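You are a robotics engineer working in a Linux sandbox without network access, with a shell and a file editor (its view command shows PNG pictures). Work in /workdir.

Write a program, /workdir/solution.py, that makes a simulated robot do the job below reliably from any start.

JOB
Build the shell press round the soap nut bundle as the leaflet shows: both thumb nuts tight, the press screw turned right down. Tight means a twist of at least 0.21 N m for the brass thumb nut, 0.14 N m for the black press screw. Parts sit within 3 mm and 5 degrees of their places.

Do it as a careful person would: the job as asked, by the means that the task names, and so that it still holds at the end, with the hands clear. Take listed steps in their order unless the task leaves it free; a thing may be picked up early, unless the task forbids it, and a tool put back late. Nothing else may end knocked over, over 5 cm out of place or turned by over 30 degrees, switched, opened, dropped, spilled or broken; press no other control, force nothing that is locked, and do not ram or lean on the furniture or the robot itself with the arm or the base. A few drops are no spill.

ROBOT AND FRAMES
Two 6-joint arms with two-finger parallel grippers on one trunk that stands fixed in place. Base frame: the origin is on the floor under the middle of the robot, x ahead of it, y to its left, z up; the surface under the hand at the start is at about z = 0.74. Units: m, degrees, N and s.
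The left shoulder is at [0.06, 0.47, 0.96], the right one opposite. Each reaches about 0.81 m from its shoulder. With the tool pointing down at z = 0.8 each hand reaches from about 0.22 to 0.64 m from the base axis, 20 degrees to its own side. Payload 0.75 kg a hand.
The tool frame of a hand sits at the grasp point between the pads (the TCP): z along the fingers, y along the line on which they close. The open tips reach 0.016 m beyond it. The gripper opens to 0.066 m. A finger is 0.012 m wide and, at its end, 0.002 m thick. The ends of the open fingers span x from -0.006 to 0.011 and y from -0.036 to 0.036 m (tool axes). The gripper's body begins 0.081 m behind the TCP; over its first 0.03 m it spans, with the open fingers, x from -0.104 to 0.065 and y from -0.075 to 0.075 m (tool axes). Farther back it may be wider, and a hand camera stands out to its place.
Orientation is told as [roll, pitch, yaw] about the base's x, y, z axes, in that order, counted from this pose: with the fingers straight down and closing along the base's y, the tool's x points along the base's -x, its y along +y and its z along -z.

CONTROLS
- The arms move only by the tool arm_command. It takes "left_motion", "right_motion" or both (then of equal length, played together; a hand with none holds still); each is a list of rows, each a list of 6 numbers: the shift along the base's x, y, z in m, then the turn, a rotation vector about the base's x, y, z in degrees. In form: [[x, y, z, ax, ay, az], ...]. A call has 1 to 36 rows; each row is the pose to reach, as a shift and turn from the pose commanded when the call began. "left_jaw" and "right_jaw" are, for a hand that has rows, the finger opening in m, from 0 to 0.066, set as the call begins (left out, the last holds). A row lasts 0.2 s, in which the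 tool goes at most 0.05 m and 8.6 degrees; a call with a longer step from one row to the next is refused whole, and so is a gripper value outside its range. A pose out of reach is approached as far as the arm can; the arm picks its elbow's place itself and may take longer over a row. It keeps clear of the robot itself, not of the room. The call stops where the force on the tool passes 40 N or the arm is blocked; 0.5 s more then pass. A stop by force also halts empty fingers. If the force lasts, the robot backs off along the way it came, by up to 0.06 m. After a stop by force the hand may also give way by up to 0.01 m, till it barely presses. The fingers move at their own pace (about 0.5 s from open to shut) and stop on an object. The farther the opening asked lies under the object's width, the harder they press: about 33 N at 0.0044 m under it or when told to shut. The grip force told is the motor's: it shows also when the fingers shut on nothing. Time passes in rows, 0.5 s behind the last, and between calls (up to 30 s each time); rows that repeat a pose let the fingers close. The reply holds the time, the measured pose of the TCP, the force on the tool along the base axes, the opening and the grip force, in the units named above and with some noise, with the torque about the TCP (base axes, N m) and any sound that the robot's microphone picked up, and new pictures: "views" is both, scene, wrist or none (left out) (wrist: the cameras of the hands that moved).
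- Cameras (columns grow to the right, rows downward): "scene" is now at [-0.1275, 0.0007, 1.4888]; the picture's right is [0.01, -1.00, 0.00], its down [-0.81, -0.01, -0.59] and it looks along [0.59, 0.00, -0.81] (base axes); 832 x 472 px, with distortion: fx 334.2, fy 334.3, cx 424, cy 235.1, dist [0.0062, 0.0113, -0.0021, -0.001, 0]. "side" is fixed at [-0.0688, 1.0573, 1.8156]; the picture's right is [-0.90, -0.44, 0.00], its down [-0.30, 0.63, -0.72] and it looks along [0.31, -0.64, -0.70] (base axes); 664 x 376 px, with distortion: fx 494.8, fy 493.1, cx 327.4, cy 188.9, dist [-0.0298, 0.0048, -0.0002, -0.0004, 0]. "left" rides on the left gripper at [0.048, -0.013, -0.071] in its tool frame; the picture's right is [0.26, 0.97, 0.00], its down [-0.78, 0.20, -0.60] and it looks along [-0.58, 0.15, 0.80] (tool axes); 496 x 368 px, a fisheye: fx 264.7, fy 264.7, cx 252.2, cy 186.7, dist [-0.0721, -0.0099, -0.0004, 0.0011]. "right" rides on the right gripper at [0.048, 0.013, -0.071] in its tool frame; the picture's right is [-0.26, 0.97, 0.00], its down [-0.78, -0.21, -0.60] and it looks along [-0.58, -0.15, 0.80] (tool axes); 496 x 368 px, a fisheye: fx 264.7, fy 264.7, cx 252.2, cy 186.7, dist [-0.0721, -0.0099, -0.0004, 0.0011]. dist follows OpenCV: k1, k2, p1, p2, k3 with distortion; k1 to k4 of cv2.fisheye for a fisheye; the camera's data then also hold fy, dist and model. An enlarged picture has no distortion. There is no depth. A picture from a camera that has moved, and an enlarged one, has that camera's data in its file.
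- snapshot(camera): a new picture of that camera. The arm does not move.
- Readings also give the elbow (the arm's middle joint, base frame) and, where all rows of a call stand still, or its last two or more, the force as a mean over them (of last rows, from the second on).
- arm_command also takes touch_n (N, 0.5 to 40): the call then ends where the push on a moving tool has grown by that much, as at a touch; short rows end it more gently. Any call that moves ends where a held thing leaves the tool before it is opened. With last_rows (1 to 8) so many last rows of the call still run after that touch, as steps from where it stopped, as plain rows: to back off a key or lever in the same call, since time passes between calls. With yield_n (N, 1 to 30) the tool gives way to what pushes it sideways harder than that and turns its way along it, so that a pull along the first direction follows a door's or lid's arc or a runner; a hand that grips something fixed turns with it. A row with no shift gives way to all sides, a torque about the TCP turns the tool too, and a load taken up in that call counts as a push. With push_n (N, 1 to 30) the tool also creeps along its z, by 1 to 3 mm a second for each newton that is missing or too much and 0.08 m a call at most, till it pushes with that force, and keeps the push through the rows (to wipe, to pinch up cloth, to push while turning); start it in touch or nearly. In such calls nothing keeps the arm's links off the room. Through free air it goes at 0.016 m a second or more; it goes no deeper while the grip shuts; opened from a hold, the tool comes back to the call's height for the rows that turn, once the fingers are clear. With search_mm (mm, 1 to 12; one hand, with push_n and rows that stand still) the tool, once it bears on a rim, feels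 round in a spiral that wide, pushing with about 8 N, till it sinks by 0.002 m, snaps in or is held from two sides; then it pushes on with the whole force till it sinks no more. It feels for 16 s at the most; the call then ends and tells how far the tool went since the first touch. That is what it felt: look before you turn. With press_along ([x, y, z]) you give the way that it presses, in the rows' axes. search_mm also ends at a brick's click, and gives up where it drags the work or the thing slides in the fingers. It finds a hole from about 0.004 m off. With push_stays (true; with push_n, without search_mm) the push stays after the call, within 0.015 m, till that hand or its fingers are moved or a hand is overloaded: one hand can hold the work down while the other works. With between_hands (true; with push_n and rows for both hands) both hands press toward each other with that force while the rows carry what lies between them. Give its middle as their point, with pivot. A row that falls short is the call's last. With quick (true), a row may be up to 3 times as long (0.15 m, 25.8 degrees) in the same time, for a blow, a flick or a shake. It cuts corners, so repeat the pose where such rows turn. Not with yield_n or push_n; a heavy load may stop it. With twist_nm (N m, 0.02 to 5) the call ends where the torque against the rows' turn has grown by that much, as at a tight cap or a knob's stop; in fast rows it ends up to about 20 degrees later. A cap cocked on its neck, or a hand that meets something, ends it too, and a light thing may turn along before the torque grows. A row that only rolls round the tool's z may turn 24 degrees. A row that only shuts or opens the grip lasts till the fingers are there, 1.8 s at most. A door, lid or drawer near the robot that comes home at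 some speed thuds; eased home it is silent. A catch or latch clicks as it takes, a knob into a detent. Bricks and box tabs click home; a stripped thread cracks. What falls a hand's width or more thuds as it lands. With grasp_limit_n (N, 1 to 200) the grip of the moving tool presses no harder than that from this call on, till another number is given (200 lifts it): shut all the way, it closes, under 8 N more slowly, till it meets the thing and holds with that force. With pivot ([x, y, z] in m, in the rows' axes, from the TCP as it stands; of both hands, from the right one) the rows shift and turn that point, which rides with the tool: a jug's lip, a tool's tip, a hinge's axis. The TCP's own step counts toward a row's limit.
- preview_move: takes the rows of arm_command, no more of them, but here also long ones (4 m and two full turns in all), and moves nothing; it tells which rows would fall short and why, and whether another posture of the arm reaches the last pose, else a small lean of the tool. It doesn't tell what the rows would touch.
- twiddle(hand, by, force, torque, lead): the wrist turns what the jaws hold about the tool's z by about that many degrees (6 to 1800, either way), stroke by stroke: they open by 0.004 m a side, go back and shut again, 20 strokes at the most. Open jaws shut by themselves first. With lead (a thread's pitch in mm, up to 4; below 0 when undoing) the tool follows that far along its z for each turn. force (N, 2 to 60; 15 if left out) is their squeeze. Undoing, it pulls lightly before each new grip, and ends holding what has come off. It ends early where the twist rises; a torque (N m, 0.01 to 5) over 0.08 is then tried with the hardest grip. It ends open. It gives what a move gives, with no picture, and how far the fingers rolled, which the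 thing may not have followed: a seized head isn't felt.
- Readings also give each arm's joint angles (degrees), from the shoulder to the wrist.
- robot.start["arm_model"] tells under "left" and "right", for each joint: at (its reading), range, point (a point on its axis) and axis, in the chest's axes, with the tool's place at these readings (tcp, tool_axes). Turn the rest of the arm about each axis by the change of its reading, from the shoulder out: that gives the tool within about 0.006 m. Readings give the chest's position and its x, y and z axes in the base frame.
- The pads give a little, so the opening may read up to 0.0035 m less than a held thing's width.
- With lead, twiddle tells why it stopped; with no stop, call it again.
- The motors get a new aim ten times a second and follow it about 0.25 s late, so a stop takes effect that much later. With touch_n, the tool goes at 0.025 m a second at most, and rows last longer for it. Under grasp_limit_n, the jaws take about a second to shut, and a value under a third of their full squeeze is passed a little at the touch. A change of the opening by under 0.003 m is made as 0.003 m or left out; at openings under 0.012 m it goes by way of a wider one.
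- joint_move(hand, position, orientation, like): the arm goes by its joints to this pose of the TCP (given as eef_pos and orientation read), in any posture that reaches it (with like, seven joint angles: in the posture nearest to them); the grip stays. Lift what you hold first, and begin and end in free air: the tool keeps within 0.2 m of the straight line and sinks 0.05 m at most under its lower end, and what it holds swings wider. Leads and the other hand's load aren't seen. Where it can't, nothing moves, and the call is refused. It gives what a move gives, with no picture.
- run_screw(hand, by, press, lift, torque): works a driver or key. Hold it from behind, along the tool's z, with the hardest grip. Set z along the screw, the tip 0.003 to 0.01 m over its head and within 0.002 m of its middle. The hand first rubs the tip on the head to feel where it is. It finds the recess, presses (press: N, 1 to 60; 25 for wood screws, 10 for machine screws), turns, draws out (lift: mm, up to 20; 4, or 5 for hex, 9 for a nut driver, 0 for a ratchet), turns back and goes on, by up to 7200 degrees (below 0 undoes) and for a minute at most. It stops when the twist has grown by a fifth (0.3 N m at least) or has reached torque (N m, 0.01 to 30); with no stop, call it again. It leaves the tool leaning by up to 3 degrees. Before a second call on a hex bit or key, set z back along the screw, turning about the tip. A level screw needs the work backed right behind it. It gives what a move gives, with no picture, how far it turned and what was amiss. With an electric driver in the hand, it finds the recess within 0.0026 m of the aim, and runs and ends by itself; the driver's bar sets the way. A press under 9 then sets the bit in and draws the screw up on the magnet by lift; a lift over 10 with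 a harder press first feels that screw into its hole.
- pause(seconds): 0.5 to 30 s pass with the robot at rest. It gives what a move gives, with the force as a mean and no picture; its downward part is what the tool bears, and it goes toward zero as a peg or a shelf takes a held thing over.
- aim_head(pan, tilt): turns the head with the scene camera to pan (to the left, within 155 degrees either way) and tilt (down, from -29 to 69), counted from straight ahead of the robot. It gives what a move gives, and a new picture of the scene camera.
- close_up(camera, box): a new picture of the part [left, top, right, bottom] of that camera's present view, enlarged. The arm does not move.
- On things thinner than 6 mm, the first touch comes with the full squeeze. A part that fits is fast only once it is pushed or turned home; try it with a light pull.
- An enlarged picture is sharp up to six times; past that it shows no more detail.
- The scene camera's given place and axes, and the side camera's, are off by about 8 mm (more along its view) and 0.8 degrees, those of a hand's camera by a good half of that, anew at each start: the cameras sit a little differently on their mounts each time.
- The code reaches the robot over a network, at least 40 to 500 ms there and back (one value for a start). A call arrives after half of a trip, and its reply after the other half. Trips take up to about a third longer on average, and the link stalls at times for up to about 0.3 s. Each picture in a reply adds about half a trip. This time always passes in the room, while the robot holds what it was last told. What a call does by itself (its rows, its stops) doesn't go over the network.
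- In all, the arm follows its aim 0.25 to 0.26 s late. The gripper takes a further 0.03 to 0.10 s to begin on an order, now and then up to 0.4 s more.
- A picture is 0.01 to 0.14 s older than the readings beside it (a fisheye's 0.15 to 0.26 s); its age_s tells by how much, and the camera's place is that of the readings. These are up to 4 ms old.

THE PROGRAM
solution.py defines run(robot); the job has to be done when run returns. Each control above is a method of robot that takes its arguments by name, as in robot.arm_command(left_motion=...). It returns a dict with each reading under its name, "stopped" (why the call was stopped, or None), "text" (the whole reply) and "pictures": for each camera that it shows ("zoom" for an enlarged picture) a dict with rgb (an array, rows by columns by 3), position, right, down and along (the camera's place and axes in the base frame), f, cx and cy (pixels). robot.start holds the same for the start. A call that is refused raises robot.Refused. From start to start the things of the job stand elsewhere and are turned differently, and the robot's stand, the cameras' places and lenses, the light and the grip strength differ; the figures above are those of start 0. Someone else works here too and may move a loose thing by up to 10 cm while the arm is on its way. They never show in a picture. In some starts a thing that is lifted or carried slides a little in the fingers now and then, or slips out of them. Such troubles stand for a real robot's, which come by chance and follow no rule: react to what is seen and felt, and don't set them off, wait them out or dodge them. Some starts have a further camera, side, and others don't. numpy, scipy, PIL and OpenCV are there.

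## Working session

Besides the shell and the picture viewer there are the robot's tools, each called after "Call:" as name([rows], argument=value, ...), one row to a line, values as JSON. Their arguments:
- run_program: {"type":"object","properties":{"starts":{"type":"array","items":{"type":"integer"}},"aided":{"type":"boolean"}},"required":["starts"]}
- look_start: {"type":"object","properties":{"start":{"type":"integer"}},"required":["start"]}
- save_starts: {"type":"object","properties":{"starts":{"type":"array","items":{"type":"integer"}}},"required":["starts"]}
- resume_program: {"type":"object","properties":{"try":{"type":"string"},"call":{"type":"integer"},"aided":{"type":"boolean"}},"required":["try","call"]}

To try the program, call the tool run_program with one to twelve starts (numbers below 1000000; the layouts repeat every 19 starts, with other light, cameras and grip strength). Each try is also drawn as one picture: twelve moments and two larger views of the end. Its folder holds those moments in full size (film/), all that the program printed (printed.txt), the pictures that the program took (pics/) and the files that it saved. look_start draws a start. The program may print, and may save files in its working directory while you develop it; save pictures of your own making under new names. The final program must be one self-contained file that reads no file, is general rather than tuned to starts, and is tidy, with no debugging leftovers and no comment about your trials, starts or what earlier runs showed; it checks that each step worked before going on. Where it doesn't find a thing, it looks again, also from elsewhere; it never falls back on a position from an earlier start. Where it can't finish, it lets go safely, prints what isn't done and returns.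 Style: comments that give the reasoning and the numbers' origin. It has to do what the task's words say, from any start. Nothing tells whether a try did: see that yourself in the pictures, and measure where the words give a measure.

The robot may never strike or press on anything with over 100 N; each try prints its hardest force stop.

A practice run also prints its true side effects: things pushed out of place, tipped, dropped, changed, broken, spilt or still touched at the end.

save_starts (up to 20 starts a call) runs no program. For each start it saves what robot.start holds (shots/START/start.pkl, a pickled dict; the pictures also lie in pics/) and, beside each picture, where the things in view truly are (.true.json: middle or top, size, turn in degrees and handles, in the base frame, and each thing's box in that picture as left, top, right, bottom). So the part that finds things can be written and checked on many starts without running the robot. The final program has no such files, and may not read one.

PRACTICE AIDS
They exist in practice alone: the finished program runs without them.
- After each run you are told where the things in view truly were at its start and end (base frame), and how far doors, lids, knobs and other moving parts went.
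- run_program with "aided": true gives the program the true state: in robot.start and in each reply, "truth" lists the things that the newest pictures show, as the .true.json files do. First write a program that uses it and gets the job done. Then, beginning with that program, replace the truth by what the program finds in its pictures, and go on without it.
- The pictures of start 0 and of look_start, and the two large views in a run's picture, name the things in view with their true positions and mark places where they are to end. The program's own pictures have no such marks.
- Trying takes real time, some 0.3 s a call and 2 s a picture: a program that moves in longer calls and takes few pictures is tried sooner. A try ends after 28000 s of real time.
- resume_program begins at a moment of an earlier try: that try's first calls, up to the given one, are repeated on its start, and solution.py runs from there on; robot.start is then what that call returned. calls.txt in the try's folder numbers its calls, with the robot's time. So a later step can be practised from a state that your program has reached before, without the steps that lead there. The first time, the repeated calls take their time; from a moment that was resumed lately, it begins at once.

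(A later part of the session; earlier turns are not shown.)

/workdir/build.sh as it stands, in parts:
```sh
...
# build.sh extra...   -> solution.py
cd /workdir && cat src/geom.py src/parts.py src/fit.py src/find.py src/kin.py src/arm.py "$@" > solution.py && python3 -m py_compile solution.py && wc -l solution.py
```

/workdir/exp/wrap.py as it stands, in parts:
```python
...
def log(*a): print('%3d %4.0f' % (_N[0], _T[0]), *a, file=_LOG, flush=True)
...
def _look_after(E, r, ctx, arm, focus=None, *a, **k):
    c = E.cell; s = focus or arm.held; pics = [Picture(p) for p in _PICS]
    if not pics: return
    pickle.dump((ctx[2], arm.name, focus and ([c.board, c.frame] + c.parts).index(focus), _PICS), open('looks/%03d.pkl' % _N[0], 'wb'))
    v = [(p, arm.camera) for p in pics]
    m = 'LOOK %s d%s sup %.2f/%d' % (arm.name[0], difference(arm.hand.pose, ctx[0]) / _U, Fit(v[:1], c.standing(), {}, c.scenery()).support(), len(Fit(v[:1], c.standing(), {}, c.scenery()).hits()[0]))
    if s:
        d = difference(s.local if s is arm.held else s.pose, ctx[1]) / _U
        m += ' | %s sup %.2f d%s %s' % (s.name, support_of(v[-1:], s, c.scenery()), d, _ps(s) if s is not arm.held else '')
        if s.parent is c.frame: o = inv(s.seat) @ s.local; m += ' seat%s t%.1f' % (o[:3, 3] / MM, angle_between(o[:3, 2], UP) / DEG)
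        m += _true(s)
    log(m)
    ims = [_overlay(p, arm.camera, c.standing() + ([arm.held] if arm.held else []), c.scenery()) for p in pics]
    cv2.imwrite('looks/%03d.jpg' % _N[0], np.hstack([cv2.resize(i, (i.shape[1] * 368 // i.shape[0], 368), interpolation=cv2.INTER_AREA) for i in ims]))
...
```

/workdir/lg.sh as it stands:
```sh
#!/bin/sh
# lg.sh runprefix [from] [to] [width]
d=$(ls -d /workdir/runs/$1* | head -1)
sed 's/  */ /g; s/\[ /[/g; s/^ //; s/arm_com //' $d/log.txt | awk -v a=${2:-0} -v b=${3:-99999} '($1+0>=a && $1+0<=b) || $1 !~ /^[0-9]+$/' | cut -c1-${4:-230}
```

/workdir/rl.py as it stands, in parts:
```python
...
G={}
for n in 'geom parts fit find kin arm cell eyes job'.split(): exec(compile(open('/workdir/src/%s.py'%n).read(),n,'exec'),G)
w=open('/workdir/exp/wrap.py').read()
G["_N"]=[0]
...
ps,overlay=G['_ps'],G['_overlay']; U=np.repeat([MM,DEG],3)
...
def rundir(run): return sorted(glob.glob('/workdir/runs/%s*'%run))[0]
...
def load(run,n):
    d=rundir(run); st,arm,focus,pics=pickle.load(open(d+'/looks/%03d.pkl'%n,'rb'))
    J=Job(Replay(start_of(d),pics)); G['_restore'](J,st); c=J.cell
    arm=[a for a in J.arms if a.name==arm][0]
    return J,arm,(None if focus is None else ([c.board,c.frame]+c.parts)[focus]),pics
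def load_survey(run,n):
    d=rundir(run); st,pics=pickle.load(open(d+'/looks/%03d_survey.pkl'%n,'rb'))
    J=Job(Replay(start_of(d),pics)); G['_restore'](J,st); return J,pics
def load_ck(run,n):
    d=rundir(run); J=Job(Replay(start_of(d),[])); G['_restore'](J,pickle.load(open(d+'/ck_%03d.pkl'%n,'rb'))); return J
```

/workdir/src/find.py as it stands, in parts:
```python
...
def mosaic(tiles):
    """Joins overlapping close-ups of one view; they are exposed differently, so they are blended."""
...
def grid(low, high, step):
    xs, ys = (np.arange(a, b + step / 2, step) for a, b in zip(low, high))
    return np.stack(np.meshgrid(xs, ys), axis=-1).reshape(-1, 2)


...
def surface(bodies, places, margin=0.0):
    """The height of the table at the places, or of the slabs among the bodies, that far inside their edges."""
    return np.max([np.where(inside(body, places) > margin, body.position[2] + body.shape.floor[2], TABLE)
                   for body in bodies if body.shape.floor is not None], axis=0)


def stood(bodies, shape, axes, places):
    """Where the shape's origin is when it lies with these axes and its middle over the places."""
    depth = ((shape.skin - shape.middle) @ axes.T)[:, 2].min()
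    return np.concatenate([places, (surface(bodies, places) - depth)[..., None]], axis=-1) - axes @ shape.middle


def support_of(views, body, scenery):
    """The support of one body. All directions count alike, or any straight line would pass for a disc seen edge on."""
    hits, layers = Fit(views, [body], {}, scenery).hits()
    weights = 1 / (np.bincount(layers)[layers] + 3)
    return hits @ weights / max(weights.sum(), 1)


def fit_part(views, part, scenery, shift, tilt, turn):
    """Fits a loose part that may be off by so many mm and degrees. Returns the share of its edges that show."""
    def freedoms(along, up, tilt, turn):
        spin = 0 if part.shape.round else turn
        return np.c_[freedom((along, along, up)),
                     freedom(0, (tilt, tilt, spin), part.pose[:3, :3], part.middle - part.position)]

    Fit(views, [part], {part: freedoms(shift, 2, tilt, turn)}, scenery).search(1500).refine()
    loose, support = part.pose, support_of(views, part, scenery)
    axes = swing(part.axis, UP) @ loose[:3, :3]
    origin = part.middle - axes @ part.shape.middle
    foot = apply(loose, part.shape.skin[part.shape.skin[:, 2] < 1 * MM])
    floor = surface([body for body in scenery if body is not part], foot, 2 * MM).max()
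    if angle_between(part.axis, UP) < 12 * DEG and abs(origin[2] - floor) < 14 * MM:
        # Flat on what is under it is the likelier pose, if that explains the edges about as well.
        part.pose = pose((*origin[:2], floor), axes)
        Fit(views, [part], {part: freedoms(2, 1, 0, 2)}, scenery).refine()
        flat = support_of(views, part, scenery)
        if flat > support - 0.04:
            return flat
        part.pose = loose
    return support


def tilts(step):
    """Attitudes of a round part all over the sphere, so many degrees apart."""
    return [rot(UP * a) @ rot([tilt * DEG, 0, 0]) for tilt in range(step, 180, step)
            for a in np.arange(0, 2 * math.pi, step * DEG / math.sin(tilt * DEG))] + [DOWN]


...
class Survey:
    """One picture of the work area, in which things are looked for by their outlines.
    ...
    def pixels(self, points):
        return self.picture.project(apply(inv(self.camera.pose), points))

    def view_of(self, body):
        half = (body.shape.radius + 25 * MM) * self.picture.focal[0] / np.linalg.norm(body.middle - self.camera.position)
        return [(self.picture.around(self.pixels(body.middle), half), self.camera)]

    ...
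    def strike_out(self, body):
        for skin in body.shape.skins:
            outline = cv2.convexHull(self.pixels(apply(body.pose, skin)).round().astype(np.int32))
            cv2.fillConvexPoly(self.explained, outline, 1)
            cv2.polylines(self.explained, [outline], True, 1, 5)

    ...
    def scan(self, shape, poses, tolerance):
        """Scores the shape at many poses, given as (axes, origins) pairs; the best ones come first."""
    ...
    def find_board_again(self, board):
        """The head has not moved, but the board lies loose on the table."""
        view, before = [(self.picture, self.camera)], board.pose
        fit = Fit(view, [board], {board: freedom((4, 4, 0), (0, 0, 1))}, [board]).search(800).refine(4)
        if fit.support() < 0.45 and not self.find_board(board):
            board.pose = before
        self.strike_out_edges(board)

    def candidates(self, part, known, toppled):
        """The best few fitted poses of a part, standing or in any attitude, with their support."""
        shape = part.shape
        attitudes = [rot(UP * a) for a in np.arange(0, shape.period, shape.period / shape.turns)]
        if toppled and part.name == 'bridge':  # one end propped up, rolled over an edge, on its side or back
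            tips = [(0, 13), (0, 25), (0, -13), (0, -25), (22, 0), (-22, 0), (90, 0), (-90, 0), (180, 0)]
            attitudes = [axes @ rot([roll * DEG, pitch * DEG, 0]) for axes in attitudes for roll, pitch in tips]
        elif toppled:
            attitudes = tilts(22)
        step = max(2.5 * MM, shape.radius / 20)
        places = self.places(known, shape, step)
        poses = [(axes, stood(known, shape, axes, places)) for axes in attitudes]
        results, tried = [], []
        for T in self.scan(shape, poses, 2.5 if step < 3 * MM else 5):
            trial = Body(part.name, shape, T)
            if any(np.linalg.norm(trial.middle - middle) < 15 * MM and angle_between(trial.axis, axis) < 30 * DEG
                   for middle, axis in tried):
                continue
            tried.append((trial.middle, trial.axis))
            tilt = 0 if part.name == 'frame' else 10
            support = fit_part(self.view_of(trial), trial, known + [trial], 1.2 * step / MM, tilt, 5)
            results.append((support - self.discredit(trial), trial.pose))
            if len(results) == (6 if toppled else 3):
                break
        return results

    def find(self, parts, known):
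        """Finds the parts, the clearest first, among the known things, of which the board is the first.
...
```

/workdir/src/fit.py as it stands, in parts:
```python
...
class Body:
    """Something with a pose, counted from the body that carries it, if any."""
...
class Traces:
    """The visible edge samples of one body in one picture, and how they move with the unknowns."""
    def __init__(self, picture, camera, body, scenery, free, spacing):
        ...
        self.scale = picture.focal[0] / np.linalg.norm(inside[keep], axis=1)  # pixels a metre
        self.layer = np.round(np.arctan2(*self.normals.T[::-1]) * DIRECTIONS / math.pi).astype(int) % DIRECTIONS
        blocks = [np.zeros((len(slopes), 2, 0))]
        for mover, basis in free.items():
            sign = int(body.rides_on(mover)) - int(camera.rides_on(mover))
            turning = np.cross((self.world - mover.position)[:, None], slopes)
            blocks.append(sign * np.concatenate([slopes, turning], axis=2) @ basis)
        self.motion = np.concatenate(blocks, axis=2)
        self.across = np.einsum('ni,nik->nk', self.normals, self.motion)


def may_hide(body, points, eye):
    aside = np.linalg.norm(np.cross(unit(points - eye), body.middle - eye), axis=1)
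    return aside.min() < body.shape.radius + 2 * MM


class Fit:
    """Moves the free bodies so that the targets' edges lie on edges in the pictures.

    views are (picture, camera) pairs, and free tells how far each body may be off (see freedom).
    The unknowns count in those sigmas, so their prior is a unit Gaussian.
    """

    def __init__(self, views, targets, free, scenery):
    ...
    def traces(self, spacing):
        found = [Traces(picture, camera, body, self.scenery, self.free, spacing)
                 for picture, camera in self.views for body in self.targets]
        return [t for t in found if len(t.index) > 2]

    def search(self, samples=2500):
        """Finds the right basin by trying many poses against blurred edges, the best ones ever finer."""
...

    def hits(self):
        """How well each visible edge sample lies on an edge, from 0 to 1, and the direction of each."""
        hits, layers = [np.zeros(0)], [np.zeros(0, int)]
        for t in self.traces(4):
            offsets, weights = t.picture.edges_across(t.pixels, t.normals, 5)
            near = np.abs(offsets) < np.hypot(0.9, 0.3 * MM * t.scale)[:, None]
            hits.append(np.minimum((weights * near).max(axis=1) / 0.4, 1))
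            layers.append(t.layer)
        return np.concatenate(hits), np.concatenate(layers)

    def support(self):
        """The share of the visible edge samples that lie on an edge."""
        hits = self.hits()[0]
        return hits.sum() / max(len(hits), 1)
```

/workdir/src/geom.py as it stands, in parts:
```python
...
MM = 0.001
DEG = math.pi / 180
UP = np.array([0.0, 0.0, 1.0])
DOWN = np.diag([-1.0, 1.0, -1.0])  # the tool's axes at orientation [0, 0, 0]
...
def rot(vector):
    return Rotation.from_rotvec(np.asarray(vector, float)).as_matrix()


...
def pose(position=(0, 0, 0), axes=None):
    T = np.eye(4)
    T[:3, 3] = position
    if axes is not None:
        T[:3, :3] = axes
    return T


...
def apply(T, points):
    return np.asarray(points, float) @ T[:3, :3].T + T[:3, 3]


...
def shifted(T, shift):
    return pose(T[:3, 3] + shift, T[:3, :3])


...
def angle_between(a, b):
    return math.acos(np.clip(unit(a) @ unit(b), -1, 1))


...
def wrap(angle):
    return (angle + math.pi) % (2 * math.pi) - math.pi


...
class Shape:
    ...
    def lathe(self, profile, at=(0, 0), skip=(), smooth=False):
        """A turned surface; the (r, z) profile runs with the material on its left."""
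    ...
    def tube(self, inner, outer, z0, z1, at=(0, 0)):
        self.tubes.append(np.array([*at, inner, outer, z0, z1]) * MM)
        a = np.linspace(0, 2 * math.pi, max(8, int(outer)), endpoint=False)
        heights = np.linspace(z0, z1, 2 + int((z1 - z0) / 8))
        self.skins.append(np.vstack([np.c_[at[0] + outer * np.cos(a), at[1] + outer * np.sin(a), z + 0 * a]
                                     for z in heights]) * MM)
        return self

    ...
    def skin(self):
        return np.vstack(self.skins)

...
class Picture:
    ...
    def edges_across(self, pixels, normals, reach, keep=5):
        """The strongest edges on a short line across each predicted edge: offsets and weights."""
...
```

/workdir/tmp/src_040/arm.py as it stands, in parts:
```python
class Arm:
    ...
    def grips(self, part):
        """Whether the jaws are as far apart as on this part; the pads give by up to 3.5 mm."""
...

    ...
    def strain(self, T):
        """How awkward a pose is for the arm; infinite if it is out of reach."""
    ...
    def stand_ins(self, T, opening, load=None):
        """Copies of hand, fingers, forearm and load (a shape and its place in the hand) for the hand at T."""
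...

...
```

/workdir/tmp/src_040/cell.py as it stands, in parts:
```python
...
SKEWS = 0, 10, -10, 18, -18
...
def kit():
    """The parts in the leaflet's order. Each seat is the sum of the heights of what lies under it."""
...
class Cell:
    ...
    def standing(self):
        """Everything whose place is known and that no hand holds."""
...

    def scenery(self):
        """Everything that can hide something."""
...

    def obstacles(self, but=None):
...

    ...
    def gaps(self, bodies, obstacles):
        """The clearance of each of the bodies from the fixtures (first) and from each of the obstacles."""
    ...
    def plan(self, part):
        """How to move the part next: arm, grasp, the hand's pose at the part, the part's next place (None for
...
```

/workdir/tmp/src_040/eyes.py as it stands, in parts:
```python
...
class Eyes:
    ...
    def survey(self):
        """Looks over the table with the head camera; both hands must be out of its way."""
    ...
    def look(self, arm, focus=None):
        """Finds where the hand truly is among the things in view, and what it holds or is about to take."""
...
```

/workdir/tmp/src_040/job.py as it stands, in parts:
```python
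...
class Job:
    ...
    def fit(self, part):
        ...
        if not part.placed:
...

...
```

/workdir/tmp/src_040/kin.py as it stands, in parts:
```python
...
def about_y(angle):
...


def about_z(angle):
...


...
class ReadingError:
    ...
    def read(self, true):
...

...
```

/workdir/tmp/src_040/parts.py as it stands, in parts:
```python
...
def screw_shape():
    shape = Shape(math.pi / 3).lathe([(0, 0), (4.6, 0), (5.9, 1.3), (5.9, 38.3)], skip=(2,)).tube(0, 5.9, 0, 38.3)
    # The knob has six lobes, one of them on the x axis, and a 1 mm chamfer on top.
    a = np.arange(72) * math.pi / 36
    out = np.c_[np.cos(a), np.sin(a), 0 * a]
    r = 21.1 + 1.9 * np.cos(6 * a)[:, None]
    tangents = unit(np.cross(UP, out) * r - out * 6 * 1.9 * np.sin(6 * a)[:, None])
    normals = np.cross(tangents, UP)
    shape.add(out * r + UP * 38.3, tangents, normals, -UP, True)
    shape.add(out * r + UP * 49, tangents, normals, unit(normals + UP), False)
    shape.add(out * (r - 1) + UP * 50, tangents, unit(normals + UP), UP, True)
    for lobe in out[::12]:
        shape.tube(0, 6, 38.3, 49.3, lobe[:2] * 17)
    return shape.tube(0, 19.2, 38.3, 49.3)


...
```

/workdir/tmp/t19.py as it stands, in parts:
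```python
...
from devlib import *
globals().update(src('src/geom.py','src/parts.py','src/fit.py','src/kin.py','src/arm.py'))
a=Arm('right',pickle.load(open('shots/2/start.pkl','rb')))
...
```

View /workdir/tmp/m.png

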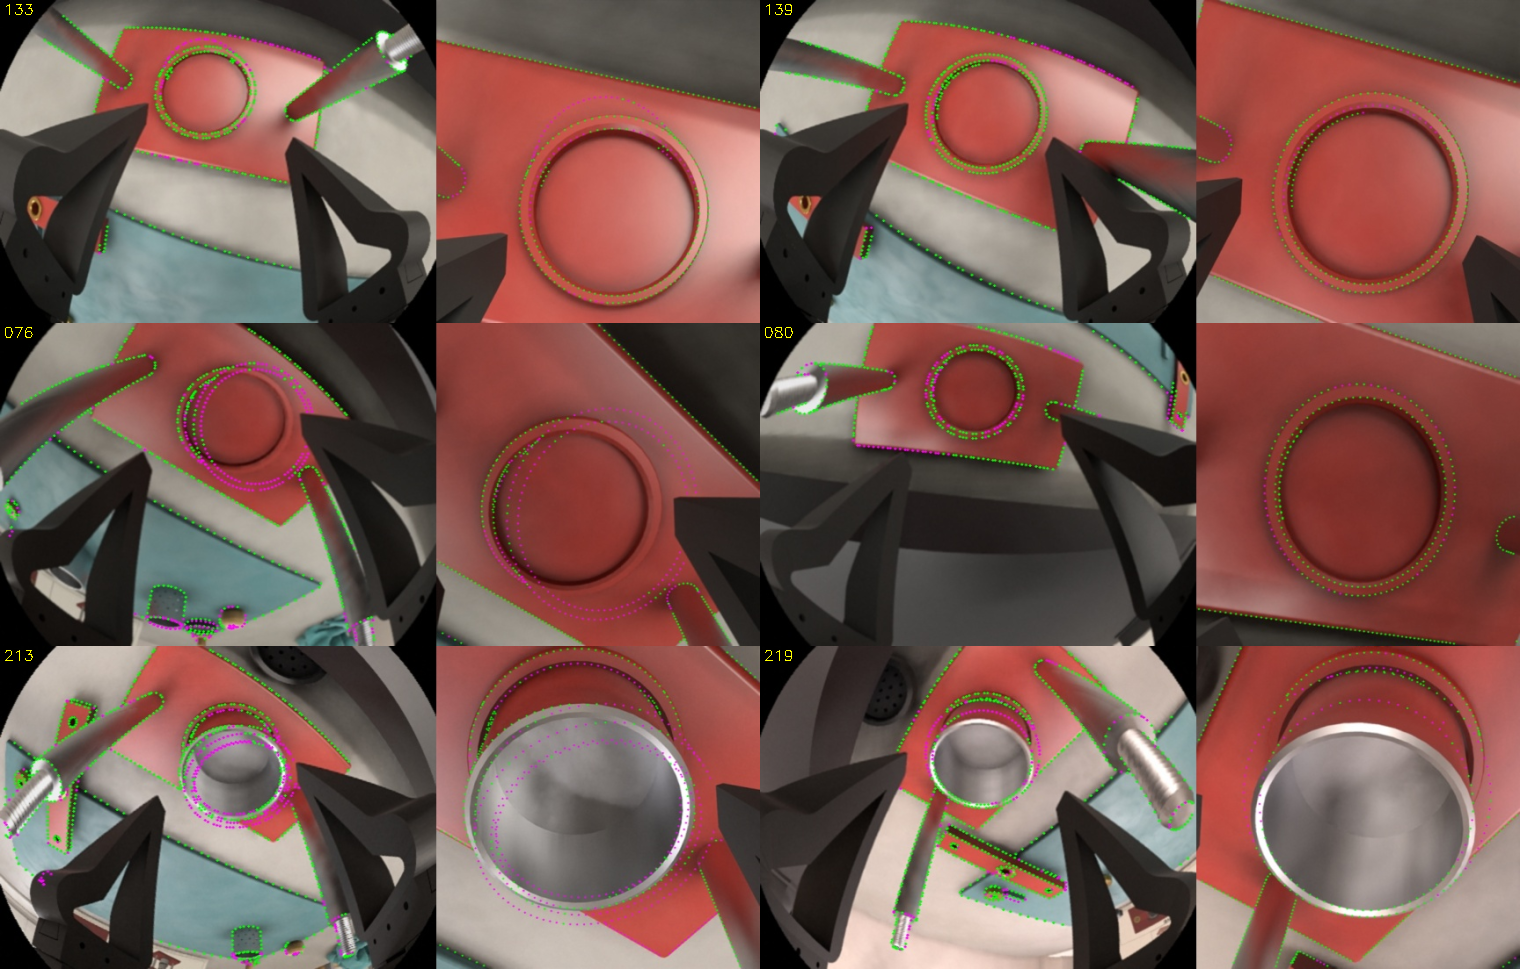

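```bash
cd /workdir && export OMP_NUM_THREADS=1; export PYTHONPATH=/workdir:$PYTHONPATH; python3 - <<'EOF'
p='src/fit.py'; s=open(p).read()
old=s[s.index("    def hits(self):"):]
new='''    def support(self):
        """The share of the visible edge samples that lie on an edge."""
        hits = np.concatenate([np.zeros(0)] + [t.hits() for t in self.traces(4)])
        return hits.sum() / max(len(hits), 1)
'''
s=s.replace(old,new)
s=s.replace('''        self.across = np.einsum('ni,nik->nk', self.normals, self.motion)
''','''        self.across = np.einsum('ni,nik->nk', self.normals, self.motion)

    def hits(self):
        """How well each sample lies on an edge, from 0 to 1."""
        offsets, weights = self.picture.edges_across(self.pixels, self.normals, 5)
        near = np.abs(offsets) < np.hypot(0.9, 0.3 * MM * self.scale)[:, None]
        return np.minimum((weights * near).max(axis=1) / 0.4, 1)

    def runs_along(self, other):
        """Which samples lie within about a millimetre of one of the other's edges, and in its direction."""
        apart = other.pixels - self.pixels[:, None]
        aside = np.abs(np.einsum('nmi,ni->nm', apart, self.normals)) < np.hypot(1.5, 0.9 * MM * self.scale)[:, None]
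        alike = np.abs(self.normals @ other.normals.T) > math.cos(20 * DEG)
        return (aside & alike & (np.linalg.norm(apart, axis=2) < 8)).any(axis=1)
''')
open(p,'w').write(s)
p='src/find.py'; s=open(p).read()
old=s[s.index("def support_of("):s.index("def fit_part(")]
new='''def support_of(views, body, scenery):
    """The support of one body in the last of the views.

    All directions count alike, or any straight line would pass for a disc seen edge on. Edges that would be
    there without the body do not count, or the frame's ring would pass for the cup, and the cup for the sieve.
    """
    picture, camera = views[-1]
    t = Traces(picture, camera, body, scenery, {}, 4)
    if len(t.index) < 3:
        return 0.0
    weights, own = 1 / (np.bincount(t.layer)[t.layer] + 3), np.ones(len(t.index), bool)
    others = [other for other in scenery if other is not body]
    for other in others:
        if may_hide(other, t.world, camera.position):
            own &= ~t.runs_along(Traces(picture, camera, other, others, {}, 4))
    return t.hits() @ (weights * own) / max(weights @ own, 0.6 * weights.sum(), 1)


'''
s=s.replace(old,new); open(p,'w').write(s)
p='exp/wrap.py'; s=open(p).read()
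s=s.replace("len(Fit(v[:1], c.standing(), {}, c.scenery()).hits()[0])","sum(len(t.index) for t in Fit(v[:1], c.standing(), {}, c.scenery()).traces(4))"); open(p,'w').write(s)
EOF
cat > tmp/t53.py <<'EOF'
# replay looks with focus / held, print logged support against the new one: args run[:n,n..] ; filter by env F
from rl import *
import re
for a in sys.argv[1:]:
    run,_,ns=a.partition(':'); d=rundir(run); L=open(d+'/log.txt').read().split('\n'); out=[]; prev=''
    for l in L:
        if '==' in l: prev=l
        m=re.match(r'\s*(\d+)\s+\d+ LOOK.*\| (\w+) sup ([\d.]+)',l)
        if not m: continue
        n=int(m.group(1))
        if ns and str(n) not in ns.split(',') or not ns and not re.search(os.environ.get('F','check_placed'),prev): continue
        J,arm,focus,pics=load(run,n); got=[]
        so=G['support_of']
        try: J.eyes.look(arm,focus); ok=''
        except Setback as e: ok='!'
        s=focus or arm.held
        out.append('%d %s %s>%.2f%s'%(n,m.group(2)[:3],m.group(3),so([(Picture(pics[-1]),arm.camera)],s,J.cell.scenery()),ok))
    print(run,' | '.join(out),flush=True)
EOF
(python3 tmp/t53.py 041_start49:133,136,139 041_start42:76,80,86,89,111,117 041_start43:80,213,219,246 041_start41:200 040_start19 040_start20 040_start21 040_start22 040_start23 > tmp/o1.txt 2>&1 &
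python3 tmp/t53.py 040_start24 040_start25 040_start26 040_start29 040_start37 040_start38 041_start41 > tmp/o2.txt 2>&1; wait); cat tmp/o1.txt tmp/o2.txt | sed 's/ 0\./ ./g; s/>0\./>./g'
```

```text
041_start49 133 cup .72>.19! | 136 cup .74>.72 | 139 cup .81>.62
041_start42 76 cup .20>.17! | 80 cup .81>.91 | 86 cup .93>.95 | 89 cup .87>.76 | 111 cup .98>.75 | 117 cup .95>.96
041_start43 80 cup .93>.94 | 213 sie .26>.14! | 219 sie .63>.15! | 246 sie .24>.13!
041_start41 200 sie .97>.97
040_start19 90 cup .97>.96 | 118 sie .97>.92 | 143 bas .99>.98 | 187 bun .89>.90 | 213 ram .98>.98 | 238 bri .79>.81 | 263 nut .95>.94 | 403 nut .97>.97 | 490 scr .85>.84
040_start20 205 cup .97>.99 | 232 sie .93>.92 | 255 bas .99>1.00 | 303 bun .84>.85 | 332 ram .88>.90 | 385 bri .98>.96 | 410 nut .93>.93 | 541 nut .92>.96 | 682 scr .85>.85
040_start21 117 cup .98>.98 | 141 sie .96>.88 | 166 bas 1.00>1.00 | 191 bun .87>.87 | 218 ram .94>.94 | 244 bri .82>.78 | 268 nut .97>.97 | 364 nut .97>.97 | 460 scr .89>.91
040_start22 153 cup .94>.94 | 181 sie .94>.92 | 205 bas .92>.92 | 229 bun .81>.80 | 254 ram .93>.92 | 280 bri .92>.93 | 304 bri .92>.93 | 331 nut .92>.92 | 438 nut .94>.94 | 532 scr .84>.87
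040_start23 94 cup .97>.97 | 124 sie .94>.86 | 147 bas .97>.97 | 182 bun .86>.87 | 228 ram .89>.88 | 280 bri .90>.92 | 306 nut .95>.96 | 439 nut .92>.96 | 569 scr .79>.79
040_start24 154 cup .93>.93 | 181 sie .95>.96 | 203 bas .99>.99 | 227 bun .91>.89 | 273 ram .99>1.00 | 298 bri .90>.90 | 322 nut .94>.94 | 456 nut .97>.97 | 591 scr .89>.89
040_start25 116 cup .99>.99 | 147 sie .97>.96 | 171 bas .98>.98 | 194 bun .88>.89 | 221 ram .96>.96 | 256 bri .96>.94 | 282 nut .96>.96 | 385 nut .98>.98 | 474 scr .80>.80
040_start26 118 cup .98>.97 | 143 sie .98>.98 | 165 bas 1.00>1.00 | 192 bun .85>.86 | 217 ram .96>.98 | 269 bri .85>.91 | 294 bri .86>.85 | 319 bri .82>.82 | 344 bri .87>.91 | 369 nut .91>.92 | 510 nut .97>.97 | 644 scr .90>.89
040_start29 178 cup .96>.96 | 228 sie .95>.88 | 258 bas .99>.99 | 304 bun .87>.87 | 334 ram .95>.95 | 361 bri .86>.87 | 388 bri .71>.66 | 415 bri .88>.87 | 455 bri .87>.85 | 478 bri .80>.79 | 506 bri .79>.85 | 528 nut .95>.94 | 715 nut .94>.94 | 851 scr .84>.85
040_start37 96 cup .98>.97 | 123 sie .95>.93 | 162 bas .98>.98 | 189 bun .86>.85 | 215 ram .93>.93 | 267 bri .75>.74 | 291 nut .97>.97 | 432 nut .93>.93 | 571 scr .83>.85
040_start38 94 cup .95>.95 | 121 sie .95>.93 | 143 bas .98>.98 | 171 bun .82>.82 | 200 ram .90>.90 | 225 bri .91>.87 | 249 nut .94>.94 | 343 nut .95>.95 | 433 scr .78>.78
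041_start41 171 cup .99>.99 | 200 sie .97>.97 | 227 sie .96>.93 | 257 bas .99>.99 | 299 bun .90>.90 | 323 ram .87>.89 | 349 bri .89>.88 | 428 nut .97>.97
```

```bash
cd /workdir && export OMP_NUM_THREADS=1; export PYTHONPATH=/workdir:$PYTHONPATH; python3 - <<'EOF'
p='src/find.py'; s=open(p).read()
s=s.replace('''    there without the body do not count, or the frame's ring would pass for the cup, and the cup for the sieve.
    """''','''    there without the body do not count, or the cup would pass for the sieve. And a pose is the less likely
    the deeper it lies in what it should stand on, beyond the 5 mm that a height may be off.
    """''')
s=s.replace('''    return t.hits() @ (weights * own) / max(weights @ own, 0.6 * weights.sum(), 1)
''','''    skin = apply(body.pose, body.shape.skin)
    sunk = (surface(others, skin, 5 * MM) - skin[:, 2]).max() / MM
    return t.hits() @ (weights * own) / max(weights @ own, 0.6 * weights.sum(), 1) - 0.06 * max(sunk - 5, 0)
''')
open(p,'w').write(s)
EOF
python3 tmp/t53.py 041_start49:133,136,139 041_start42:76,80,86,89,111,117 041_start43:80,213,219,246 041_start41:200 | sed 's/ 0\./ ./g; s/>0\./>./g'
cat > tmp/t54.py <<'EOF'
# replay logged surveys; prints only frame + strayed parts, with the logged truth: args run:n
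from rl import *
import time,re
for a in sys.argv[1:]:
    run,n=a.split(':'); n=int(n); J,pics=load_survey(run,n); c=J.cell
    L=[l for l in open(rundir(run)+'/log.txt') if re.match(r'\s*%d\s+\d+\s+TRUTH'%n,l)]
    tr=[x.strip() for x in L[0].split('TRUTH')[1].split('|')] if L else []
    t=time.time(); e=''
    try: J.eyes.survey()
    except Setback as x: e=str(x)
    bs=[c.frame]+[p for p in c.parts if not p.fitted]
    print(a[9:],'%.0fs'%(time.time()-t),e,re.sub(' +',' ',' | '.join(b.name[:3]+(str((b.middle/MM).round().astype(int))+' t%.0f'%(angle_between(b.axis,UP)/DEG) if getattr(b,'found',1) else ' MISSING')+' <'+(tr[i][3:] if i<len(tr) else '')+'>' for i,b in enumerate(bs) if getattr(b,'strayed',0))),flush=True)
EOF
python3 - <<'EOF'
import glob,re
out=[]
for d in sorted(glob.glob('runs/041*')):
    L=open(d+'/log.txt').read().split('\n'); want=False
    for l in L:
        if 'SETBACK' in l and ('held thing left' in l) and 'recover' not in l: want=True
        if '== seek' in l: want=True
        if 'SURVEY' in l and want:
            want=False; out.append(d[5:]+':'+l.split()[0])
print(len(out)); open('tmp/surveys.txt','w').write('\n'.join(out))
print(' '.join(o[9:] for o in out))
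EOF
```

```text
041_start49 133 cup .72>-0.81! | 136 cup .74>-0.86! | 139 cup .81>-0.77!
041_start42 76 cup .20>-0.39! | 80 cup .81>-0.45! | 86 cup .93>-0.24! | 89 cup .87>-0.51! | 111 cup .98>.37 | 117 cup .95>-0.33!
041_start43 80 cup .93>-0.43! | 213 sie .26>.14! | 219 sie .63>.15! | 246 sie .24>.13!
041_start41 200 sie .97>.97
88
39:205 39:377 39:485 39:489 39:497 39:534 39:542 40:121 40:291 40:350 40:372 41:47 41:196 41:254 41:296 41:374 42:72 42:194 42:223 42:233 42:237 42:253 42:269 42:305 42:383 43:72 43:181 43:185 43:205 43:238 43:272 43:311 44:115 44:208 44:357 44:401 45:69 45:98 45:125 45:222 45:285 45:314 45:385 45:440 45:458 45:533 46:187 46:311 46:355 46:580 46:614 46:687 46:691 46:730 46:750 46:770 48:76 48:194 48:261 48:319 48:368 48:452 49:166 49:299 49:327 49:353 49:407 49:464 49:495 49:540 49:563 49:612 50:128 50:251 50:379 50:440 50:512 50:520 50:524 50:562 51:199 51:248 51:307 51:332 51:431 51:435 51:465 51:536
```

```bash
cd /workdir && export OMP_NUM_THREADS=1; export PYTHONPATH=/workdir:$PYTHONPATH; cat > tmp/t55.py <<'EOF'
from rl import *
ims=[]
for run,n,xyz in (('041_start39',485,(561,-157)),('041_start46',687,(588,-221))):
    J,pics=load_survey(run,n); c=J.cell; S=Survey(mosaic(pics[-4:]),[]); S.camera.pose=J.eyes.head_pose
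    S.find_board_again(c.board); part=c.parts[-1]; sh=part.shape; known=c.standing()
    for b in known[1:]: S.strike_out(b)
    res=[]
    places=grid(np.array(xyz)*MM-0.02,np.array(xyz)*MM+0.02,0.0025)
    print('places ok',(np.linalg.norm(S.places(known,sh,0.0025)-np.array(xyz)*MM,axis=1)<0.02).sum())
    for step in (24,8):
        poses=[(ax,stood(known,sh,ax,places)) for ax in [rot(UP*a*DEG)@rot([65*DEG,0,0]) for a in range(0,360,step)]]
        Ts=S.scan(sh,poses,2.5); print(step,len(Ts))
        for T in Ts[:3]:
            trial=Body('screw',sh,T); s=fit_part(S.view_of(trial),trial,known+[trial],3,10,5); print('  ',round(s,2),ps(trial),trial.middle/MM); res.append((s,trial))
    s,trial=max(res,key=lambda r:r[0]); v=S.view_of(trial)
    ims.append(cv2.resize(overlay(v[0][0],S.camera,[trial],known+[trial]),(560,560),interpolation=cv2.INTER_CUBIC))
cv2.imwrite('tmp/m.png',np.hstack(ims))
for p in kit():
    h=[-((p.shape.skin-p.shape.middle)@rot([t*DEG,0,0]).T)[:,2].min() for t in range(-2,184,1)]
    print(p.name,[t for t in range(0,181) if h[t+2]<=min(h[t+1],h[t+3])])
EOF
python3 tmp/t55.py
```

```text
places ok 202
24 56
   0.31 [ 538.02 -133.36  752.63] t63.8 y17.3 [ 543.94 -154.68  763.52]
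   0.26 [ 544.99 -181.17  754.96] t68.8 y117.8 [ 565.39 -170.59  763.88]
   0.57 [ 551.48 -131.46  754.39] t66.9 y7.1 [ 554.71 -153.91  764.04]
8 162
   0.6 [ 551.36 -131.47  754.43] t66.9 y8.2 [ 554.6  -153.92  764.08]
   0.47 [ 548.94 -131.02  755.45] t70.0 y14.0 [ 554.41 -153.53  763.88]
   0.31 [ 538.02 -133.36  752.63] t63.8 y17.3 [ 543.94 -154.68  763.52]
places ok 202
24 37
   0.5 [ 606.44 -243.08  750.19] t59.7 y-112.8 [ 586.7  -235.11  762.62]
   0.47 [ 613.55 -234.27  754.86] t68.4 y-99.4 [ 590.92 -230.6   763.92]
   0.3 [ 553.33 -230.79  754.69] t67.2 y138.1 [ 568.77 -214.12  764.26]
8 119
   0.45 [ 607.9  -244.73  752.96] t64.5 y-112.6 [ 587.71 -235.38  763.58]
   0.41 [ 609.65 -237.12  750.88] t61.1 y-105.7 [ 588.67 -232.    762.78]
   0.5 [ 606.44 -243.08  750.19] t59.7 y-112.8 [ 586.7  -235.11  762.62]
cup [0, 90, 180]
sieve [0, 90, 180]
basket [0, 90, 180]
bundle [0, 55, 90, 123, 180]
ram [0, 119, 180]
bridge [0, 90, 180]
nut [0, 90, 180]
nut [0, 90, 180]
screw [0, 69, 180]
```

View /workdir/tmp/m.png

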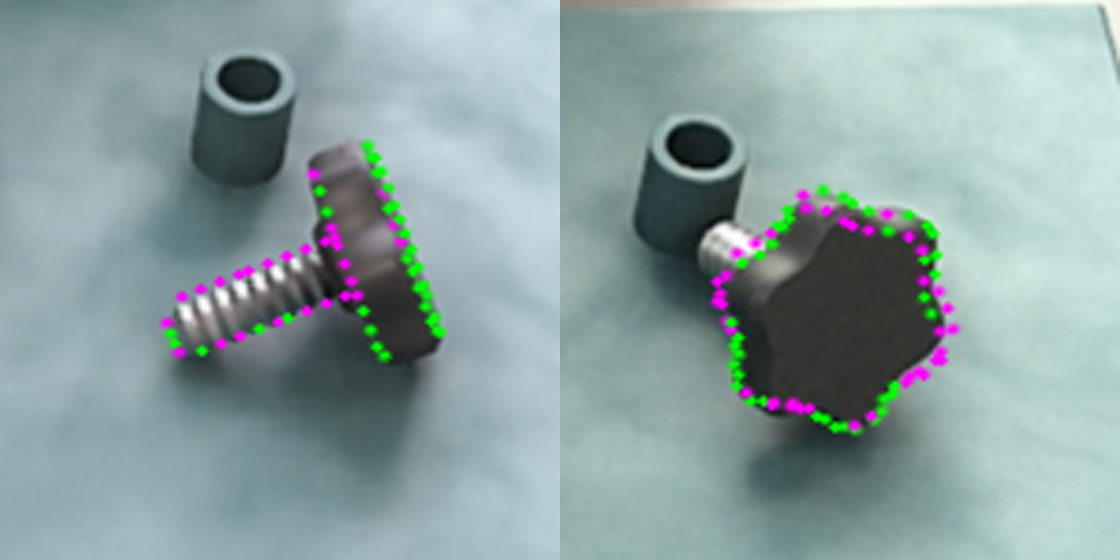

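```bash
cd /workdir && export OMP_NUM_THREADS=1; export PYTHONPATH=/workdir:$PYTHONPATH; python3 - <<'EOF'
p='src/parts.py'; s=open(p).read()
s=s.replace('''    for lobe in out[::12]:
        shape.tube(0, 6, 38.3, 49.3, lobe[:2] * 17)
''','''    for lobe in out[::12, :2] * 17:
        shape.lathe([(6, 38.3), (6, 49)], lobe).tube(0, 6, 38.3, 49.3, lobe)
''')
open(p,'w').write(s)
p='src/find.py'; s=open(p).read()
s=s.replace('''        elif toppled:
            attitudes = tilts(22)
''','''        elif toppled and part.name == 'screw':  # mostly on its tip and the knob's rim, with the lobes any way
            tips = [about_z(a * DEG) @ about_y(65 * DEG) for a in range(0, 360, 10)] + [DOWN]
            attitudes = [tip @ axes for axes in attitudes for tip in tips] + tilts(22)
        elif toppled:
            attitudes = tilts(22)
''')
open(p,'w').write(s)
s=open('tmp/t55.py').read()
s=s.replace("[rot(UP*a*DEG)@rot([65*DEG,0,0]) for a in range(0,360,step)]","[rot(UP*a*DEG)@rot([65*DEG,0,0])@about_z(k*DEG) for k in (0,20,40) for a in range(0,360,step)]").replace("(24,8)","(10,)").replace("Ts[:3]","Ts[:6]").replace(",3,10,5)",",3,10,12)")
s=s[:s.index("for p in kit")]
open('tmp/t55.py','w').write(s)
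EOF
python3 tmp/t55.py
```

```text
places ok 202
10 385
   0.59 [ 550.94 -131.86  753.23] t64.9 y27.6 [ 554.42 -153.92  763.67]
   0.61 [ 551.27 -131.84  753.05] t64.2 y17.9 [ 554.82 -153.75  763.78]
   0.64 [ 551.66 -131.36  754.59] t67.0 y10.3 [ 554.86 -153.82  764.23]
   0.52 [ 541.09 -131.27  754.39] t65.3 y18.2 [ 547.23 -152.82  764.68]
   0.6 [ 551.3  -131.6   753.69] t65.4 y21.2 [ 554.54 -153.77  763.96]
   0.47 [ 550.6  -131.84  753.33] t64.4 y11.7 [ 554.16 -153.78  763.98]
places ok 202
10 276
   0.88 [ 608.89 -213.12  753.43] t65.8 y-51.0 [ 588.42 -222.4   763.55]
   0.88 [ 609.54 -213.4   752.79] t65.7 y-51.1 [ 589.05 -222.63  762.92]
   0.44 [ 610.88 -239.98  752.27] t65.5 y-109.1 [ 589.26 -233.98  762.47]
   0.84 [ 606.58 -211.73  753.55] t64.5 y-49.9 [ 586.58 -221.49  764.15]
   0.48 [ 605.06 -244.59  749.24] t58.4 y-114.9 [ 586.01 -235.78  762.16]
   0.87 [ 608.22 -212.73  754.12] t65.8 y-50.9 [ 587.78 -222.09  764.22]
```

View /workdir/tmp/m.png

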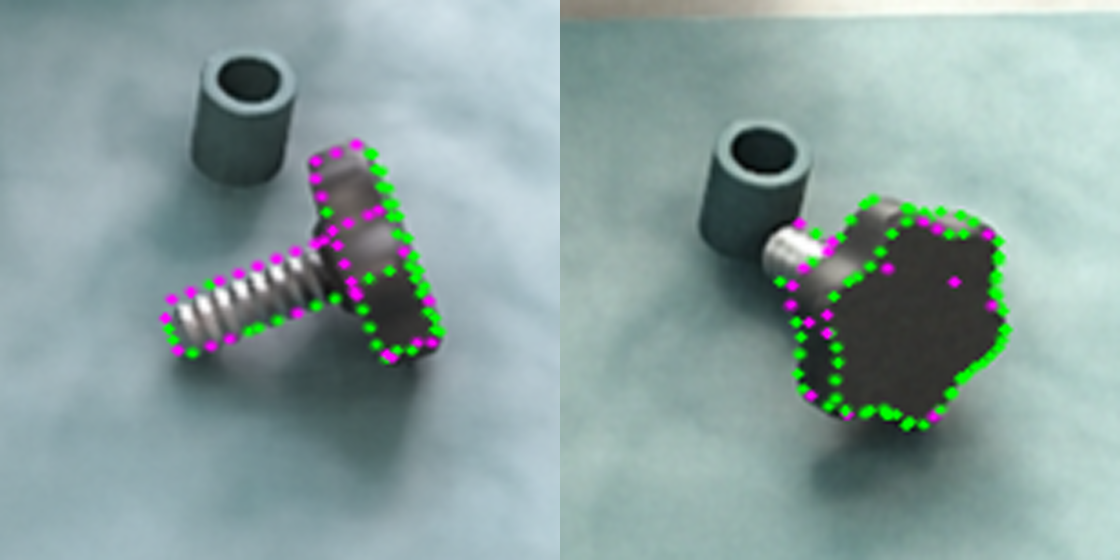

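```bash
cd /workdir && export OMP_NUM_THREADS=1; export PYTHONPATH=/workdir:$PYTHONPATH; python3 - <<'EOF'
p='src/find.py'; s=open(p).read()
s=s.replace('''            support = fit_part(self.view_of(trial), trial, known + [trial], 1.2 * step / MM, tilt, 5)
''','''            support = fit_part(self.view_of(trial), trial, known + [trial], 1.2 * step / MM, tilt, 5)
            support += 0.08 * (toppled and part.name == 'screw')  # its thread shows, and has no straight outline
''')
open(p,'w').write(s)
EOF
cat > tmp/t56.py <<'EOF'
# why does the planner fail? args run:ck:partindex
from rl import *
import time
for a in sys.argv[1:]:
    run,n,k=a.split(':'); J=load_ck(run,int(n)); c=J.cell; part=c.parts[int(k)]
    print('##',a,part.name,ps(part),'found',part.found,'frame',ps(c.frame))
    ways=c.ways(180) if part.any_turn else c.ways(45,SKEWS)
    t=time.time(); picks=c.grips(part,part.pose,ways)
    print('  picks',[(w[0].name[0],w[1],w[2],round(v[0],1)) for w,v in sorted(picks.items(),key=lambda i:i[1][0])][:10],'%.0fs'%(time.time()-t))
    try:
        arm,grasp,T,place,planned=c.plan(part); print('  plan',arm.name,'lean %.0f'%(math.atan2(grasp[0,2],-grasp[2,2])/DEG),'tool',T[:3,3]/MM,T[:3,2].round(2),None if place is None else (place[:3,3]/MM,round(angle_between(place[:3,2],UP)/DEG)),'%.0fs'%(time.time()-t))
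    except Setback as e: print('  ',e)
    if not picks:
        best=[]
        for arm,lean,skew in ways:
            for turn in np.arange(0,360,10 if part.any_turn else 180)*DEG:
                T=part.pose@pose(axes=about_z(turn))@part.grasp(lean,skew)
                if T[2,2]<-0.3 and arm.strain(T)<math.inf:
                    g=np.min([c.gaps(arm.stand_ins(shifted(T,-T[:3,2]*0.06*s),part.opening),c.obstacles(but=part)) for s in (0,.5,1)],axis=0)/MM
                    best.append((min(g[:2].min()-6,g[2:].min()),arm.name[0],lean,skew,round(turn/DEG),g.min(axis=1).round(1),g.argmin(axis=1),arm.strain(shifted(T,-T[:3,2]*0.06))))
        for b in sorted(best,key=lambda b:-b[0])[:4]: print('    ',b)
EOF
ls runs/041_start40/ck_37* runs/041_start43/ck_31* runs/041_start41/ck_3[789]* runs/041_start42/ck_24* runs/041_start48/ck_3[6-7]*; ./lg.sh 041_start41 374 392 200 | head -20
```

```text
runs/041_start40/ck_372.pkl
runs/041_start40/ck_375.pkl
runs/041_start41/ck_374.pkl
runs/041_start41/ck_382.pkl
runs/041_start41/ck_392.pkl
runs/041_start41/ck_396.pkl
runs/041_start42/ck_240.pkl
runs/041_start42/ck_249.pkl
runs/041_start43/ck_311.pkl
runs/041_start43/ck_315.pkl
runs/041_start43/ck_319.pkl
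runs/041_start48/ck_368.pkl
runs/041_start48/ck_378.pkl
374 714 SURVEY fra[260.6 -40.8 739.3] t0.0 y81.7 | nut[678.4 97.7 740. ] t0.0 | nut[497.9 -290.6 747.9] t0.0 | scr[599.2 -218.7 748. ] t0.0 y30.4
374 714 TRUTH fra[271 -49 815] y-99 t0 | nut[689 86 747] y-10 t0 | nut[507 -301 755] y38 t0 | scr[609 -230 773] y-90 t0
374 714 == fit nut
374 714 PLAN nut left lean 45 skew 0 (array([399.6, 50.8, 748. ]), 0)
374 714 == pick left nut
375 730 l [632.2 136.8 802.4] o51.5 F[-4 4 3] w[-41 29 60] 
376 732 l [627.3 111.1 780.1] o51.5 F[-5 5 3] w[-44 27 64] 
378 732 LOOK l d[-1.6 0.2 0.5 -0.1 0. -0.1] sup 0.82/112 | nut sup 0.83 d[0.9 -0.2 0. 0. -0. 0. ] [679.3 97.4 740. ] t0.0 TRUE[689 86 747] y-10 t0
379 736 l [656.9 99.7 770.5] o51.5 F[-7 6 3] w[-36 30 54] 
381 736 LOOK l d[-1.1 0.1 -0.5 0.1 0.2 -0.1] sup 0.84/118 | nut sup 0.87 d[-0.9 -0.1 0.3 -0. -0. -0. ] [678.3 97.3 740.4] t0.0 TRUE[689 86 747] y-10 t0
382 739 l [665.2 96.4 783. ] o51.5 F[-14 12 7] w[-34 31 52] 
382 739 TEXT {} left hand out of reach, approached as far as the arm can: row 3 (row 3: joint 2 at its end (1 is at the shoulder); short by 0.005 m and 0.0 degrees)
382 739 !! SETBACK in send : a move ended early: left hand out of reach, approached as far as the arm can
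382 739 == recover
383 740 l [665.4 96.5 783.5] o51.5 F[-14 12 7] w[-34 31 52] 
384 742 l [666.7 96.1 786.7] o66.0 F[-15 12 7] w[-34 31 51] 
385 744 l [624.8 111.8 796.2] o66.0 F[7 -6 -3] w[-44 26 64] 
386 746 joint_m l [623. 112.5 789.9] o66.0 F[0 1 2] w[-43 26 63] 
387 750 l [286.4 499.4 1052.6] o66.0 F[4 0 1] w[-3 84 1] 
388 752 l [251.6 497.8 1054. ] o66.0 F[4 0 1] w[0 88 -2] 
```

```bash
cd /workdir && export OMP_NUM_THREADS=1; export PYTHONPATH=/workdir:$PYTHONPATH; python3 tmp/t56.py 041_start40:375:6 041_start43:311:5 041_start41:392:6 041_start42:249:2 041_start48:368:4; ./lg.sh 041_start40 372 384 200 | grep "LOOK\|SURV\|TRUTH"; ./lg.sh 041_start41 392 392 200; ./lg.sh 041_start25 1 1 >/dev/null 2>&1; ./lg.sh 040_start25 55 58 260; python3 - <<'EOF'
import pickle
s=pickle.load(open('/workdir/runs/041_start41/start.pkl','rb')); m=s['arm_model']['left']
print(m['range'], m['at'])
EOF
```

```text
## 041_start40:375:6 nut [264.19  81.8  752.24] t178.9 found True frame [261.14 -38.72 740.  ] t0.0 y87.0
  picks [] 2s
   no arm can bring the nut to its place
     (np.float64(-0.681897953342725), 'l', 150, 0, 350, array([11. , 34.4, -0.3, -0.7]), array([7, 7, 0, 0]), np.float64(0.39720510233550665))
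     (np.float64(-0.7587694380239984), 'l', 150, 0, 340, array([10.5, 42.3, -0.2, -0.8]), array([7, 1, 0, 0]), np.float64(0.5051530680335886))
     (np.float64(-0.826420403706063), 'l', 150, 0, 330, array([11.6, 54.4, -0.1, -0.8]), array([7, 1, 0, 0]), np.float64(0.6305896098761417))
     (np.float64(-0.8827953100297714), 'l', 150, 0, 320, array([11.1, 65.4, -0.1, -0.9]), array([1, 1, 0, 0]), np.float64(0.777828970114965))
## 041_start43:311:5 bridge [360.85 -32.02 740.31] t1.4 y91.4 found True frame [261.38 -25.77 740.  ] t0.0 y89.7
  picks [] 1s
   no arm can bring the bridge to its place
     (np.float64(-2.551554585691007), 'l', 0, 10, 180, array([16. , 47. ,  0.1, -2.6]), array([1, 1, 0, 0]), np.float64(0.957374348288844))
     (np.float64(-2.551554585691007), 'r', 0, 10, 180, array([16. , 45.7,  0.1, -2.6]), array([1, 1, 0, 0]), np.float64(0.950463609204444))
     (np.float64(-2.6797396080100455), 'l', 0, -10, 0, array([18. , 46.2, -2.7, -0.1]), array([1, 1, 0, 0]), np.float64(1.7960561969289004))
     (np.float64(-2.6797396080100455), 'r', 0, -10, 0, array([18. , 45.6, -2.7, -0.1]), array([1, 1, 0, 0]), np.float64(0.06109176319066849))
## 041_start41:392:6 nut [678.42  97.65 740.  ] t0.0 found True frame [260.57 -40.83 740.  ] t0.0 y81.8
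  picks [] 0s
   no arm can bring the nut to its place
     (np.float64(-3.790498239721657), 'l', 45, 0, 340, array([ 2.2, 64.3,  1.4, -1.9]), array([0, 1, 0, 0]), np.float64(0.9901807227977104))
     (np.float64(-6.948427312732512), 'l', -45, 0, 170, array([-0.9, 43.5,  4.1,  5.3]), array([0, 1, 0, 0]), np.float64(1.4826776587535297))
     (np.float64(-6.948427312754798), 'l', -45, 0, 160, array([-0.9, 64.1,  1.1,  1.4]), array([0, 1, 0, 0]), np.float64(1.7809934851267553))
     (np.float64(-6.94842731280223), 'l', -45, 0, 140, array([ -0.9, 101.1,  -0.2,  -5.6]), array([0, 1, 0, 0]), np.float64(1.942108452510717))
## 041_start42:249:2 basket [264.24 -42.2  805.77] t13.1 found False frame [264.27 -42.24 740.  ] t0.0 y90.1
  picks [('r', 0, 0, np.float64(0.1)), ('r', 8, 0, np.float64(0.2)), ('r', -8, 0, np.float64(0.2)), ('l', 8, 0, np.float64(0.2)), ('l', 15, 0, np.float64(0.6)), ('r', 15, 0, np.float64(0.6)), ('r', -15, 0, np.float64(0.7)), ('l', -8, 0, np.float64(1.2)), ('l', 22, 0, np.float64(1.2)), ('l', -15, 0, np.float64(1.4))] 2s
  plan right lean 0 tool [275.61 -44.39 853.4 ] [-0.22  0.06 -0.97] None 3s
## 041_start48:368:4 ram [356.08  -9.67 768.93] t176.6 found True frame [266.03 -37.2  740.  ] t0.0 y93.2
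  picks [('r', 150, 0, np.float64(61.9)), ('r', 165, 0, np.float64(72.3))] 2s
  plan right lean 150 tool [361.88 -12.73 754.78] [-0.5   0.24 -0.84] (array([442.17, -87.69, 769.  ]), 90) 7s
372 660 SURVEY fra[262.7 -38.8 739.9] t0.0 y86.5 | nut[264.4 81. 739.7] t0.0 | nut[551.6 -320.4 747.8] t0.0 | scr[629.7 -215.7 747.9] t0.0 y47.2
372 660 TRUTH fra | nut | nut | scr
375 673 LOOK l d[-3.1 1. -0.9 0.3 0.4 0.4] sup 0.84/196 | nut sup 0.97 d[-0.2 0.8 12.5 0. -179. -0.4] [264.2 81.8 752.2] t178.9
384 690 SURVEY fra[262.7 -38.8 739.9] t0.0 y86.5 | nut[267.6 81.5 752.4] t179.3 | nut[551.6 -320.4 747.8] t0.0 | scr[629.8 -215.7 747.9] t0.0 y47.2
384 690 TRUTH fra | nut | nut | scr
392 752 SURVEY fra[260.6 -40.8 739.3] t0.0 y81.8 | nut[678.4 97.7 740. ] t0.0 | nut[497.9 -290.6 747.9] t0.0 | scr[599.2 -218.7 748. ] t0.0 y30.4
392 752 TRUTH fra[271 -49 815] y-99 t0 | nut[689 86 747] y-10 t0 | nut[507 -301 755] y38 t0 | scr[609 -230 773] y-90 t0
392 752 == fit nut
392 752 !! SETBACK in plan : no arm can bring the nut to its place
392 752 == recover
56 129 LOOK r d[-0.3 -0.5 0.2 0. 0. 0.3] sup 0.71/348 | cup sup 0.83 d[-0.4 -1.2 0.3 0. -0. 0. ] [650.4 1.7 748. ] t0.0 TRUE[643 6 770] y26 t0
57 136 r [627.2 -26.7 807.1] o65.8 F[-6 -4 3] w[37 19 -47] 
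57 136 settled [2.3 -0.5 0.9] rot [-0.1 0.1 0. ]
58 139 r [641.4 -8.3 787.9] o65.8 F[-10 -6 3] w[28 24 -37] 
58 139 TEXT {} right hand out of reach, approached as far as the arm can: row 7 (row 7: joint 2 at its end (1 is at the shoulder); short by 0.004 m and 0.0 degrees)
58 139 !! SETBACK in send : a move ended early: right hand out of reach, approached as far as the arm can
58 139 == recover
[[-175.0, 175.0], [-104.0, 70.0], [0.0, 0.0], [2.0, 178.0], [-175.0, 175.0], [-105.0, 126.0], [-175.0, 175.0]] [52.72, 20.13, 0.0, 69.8, -0.03, 90.98, 52.48]
```

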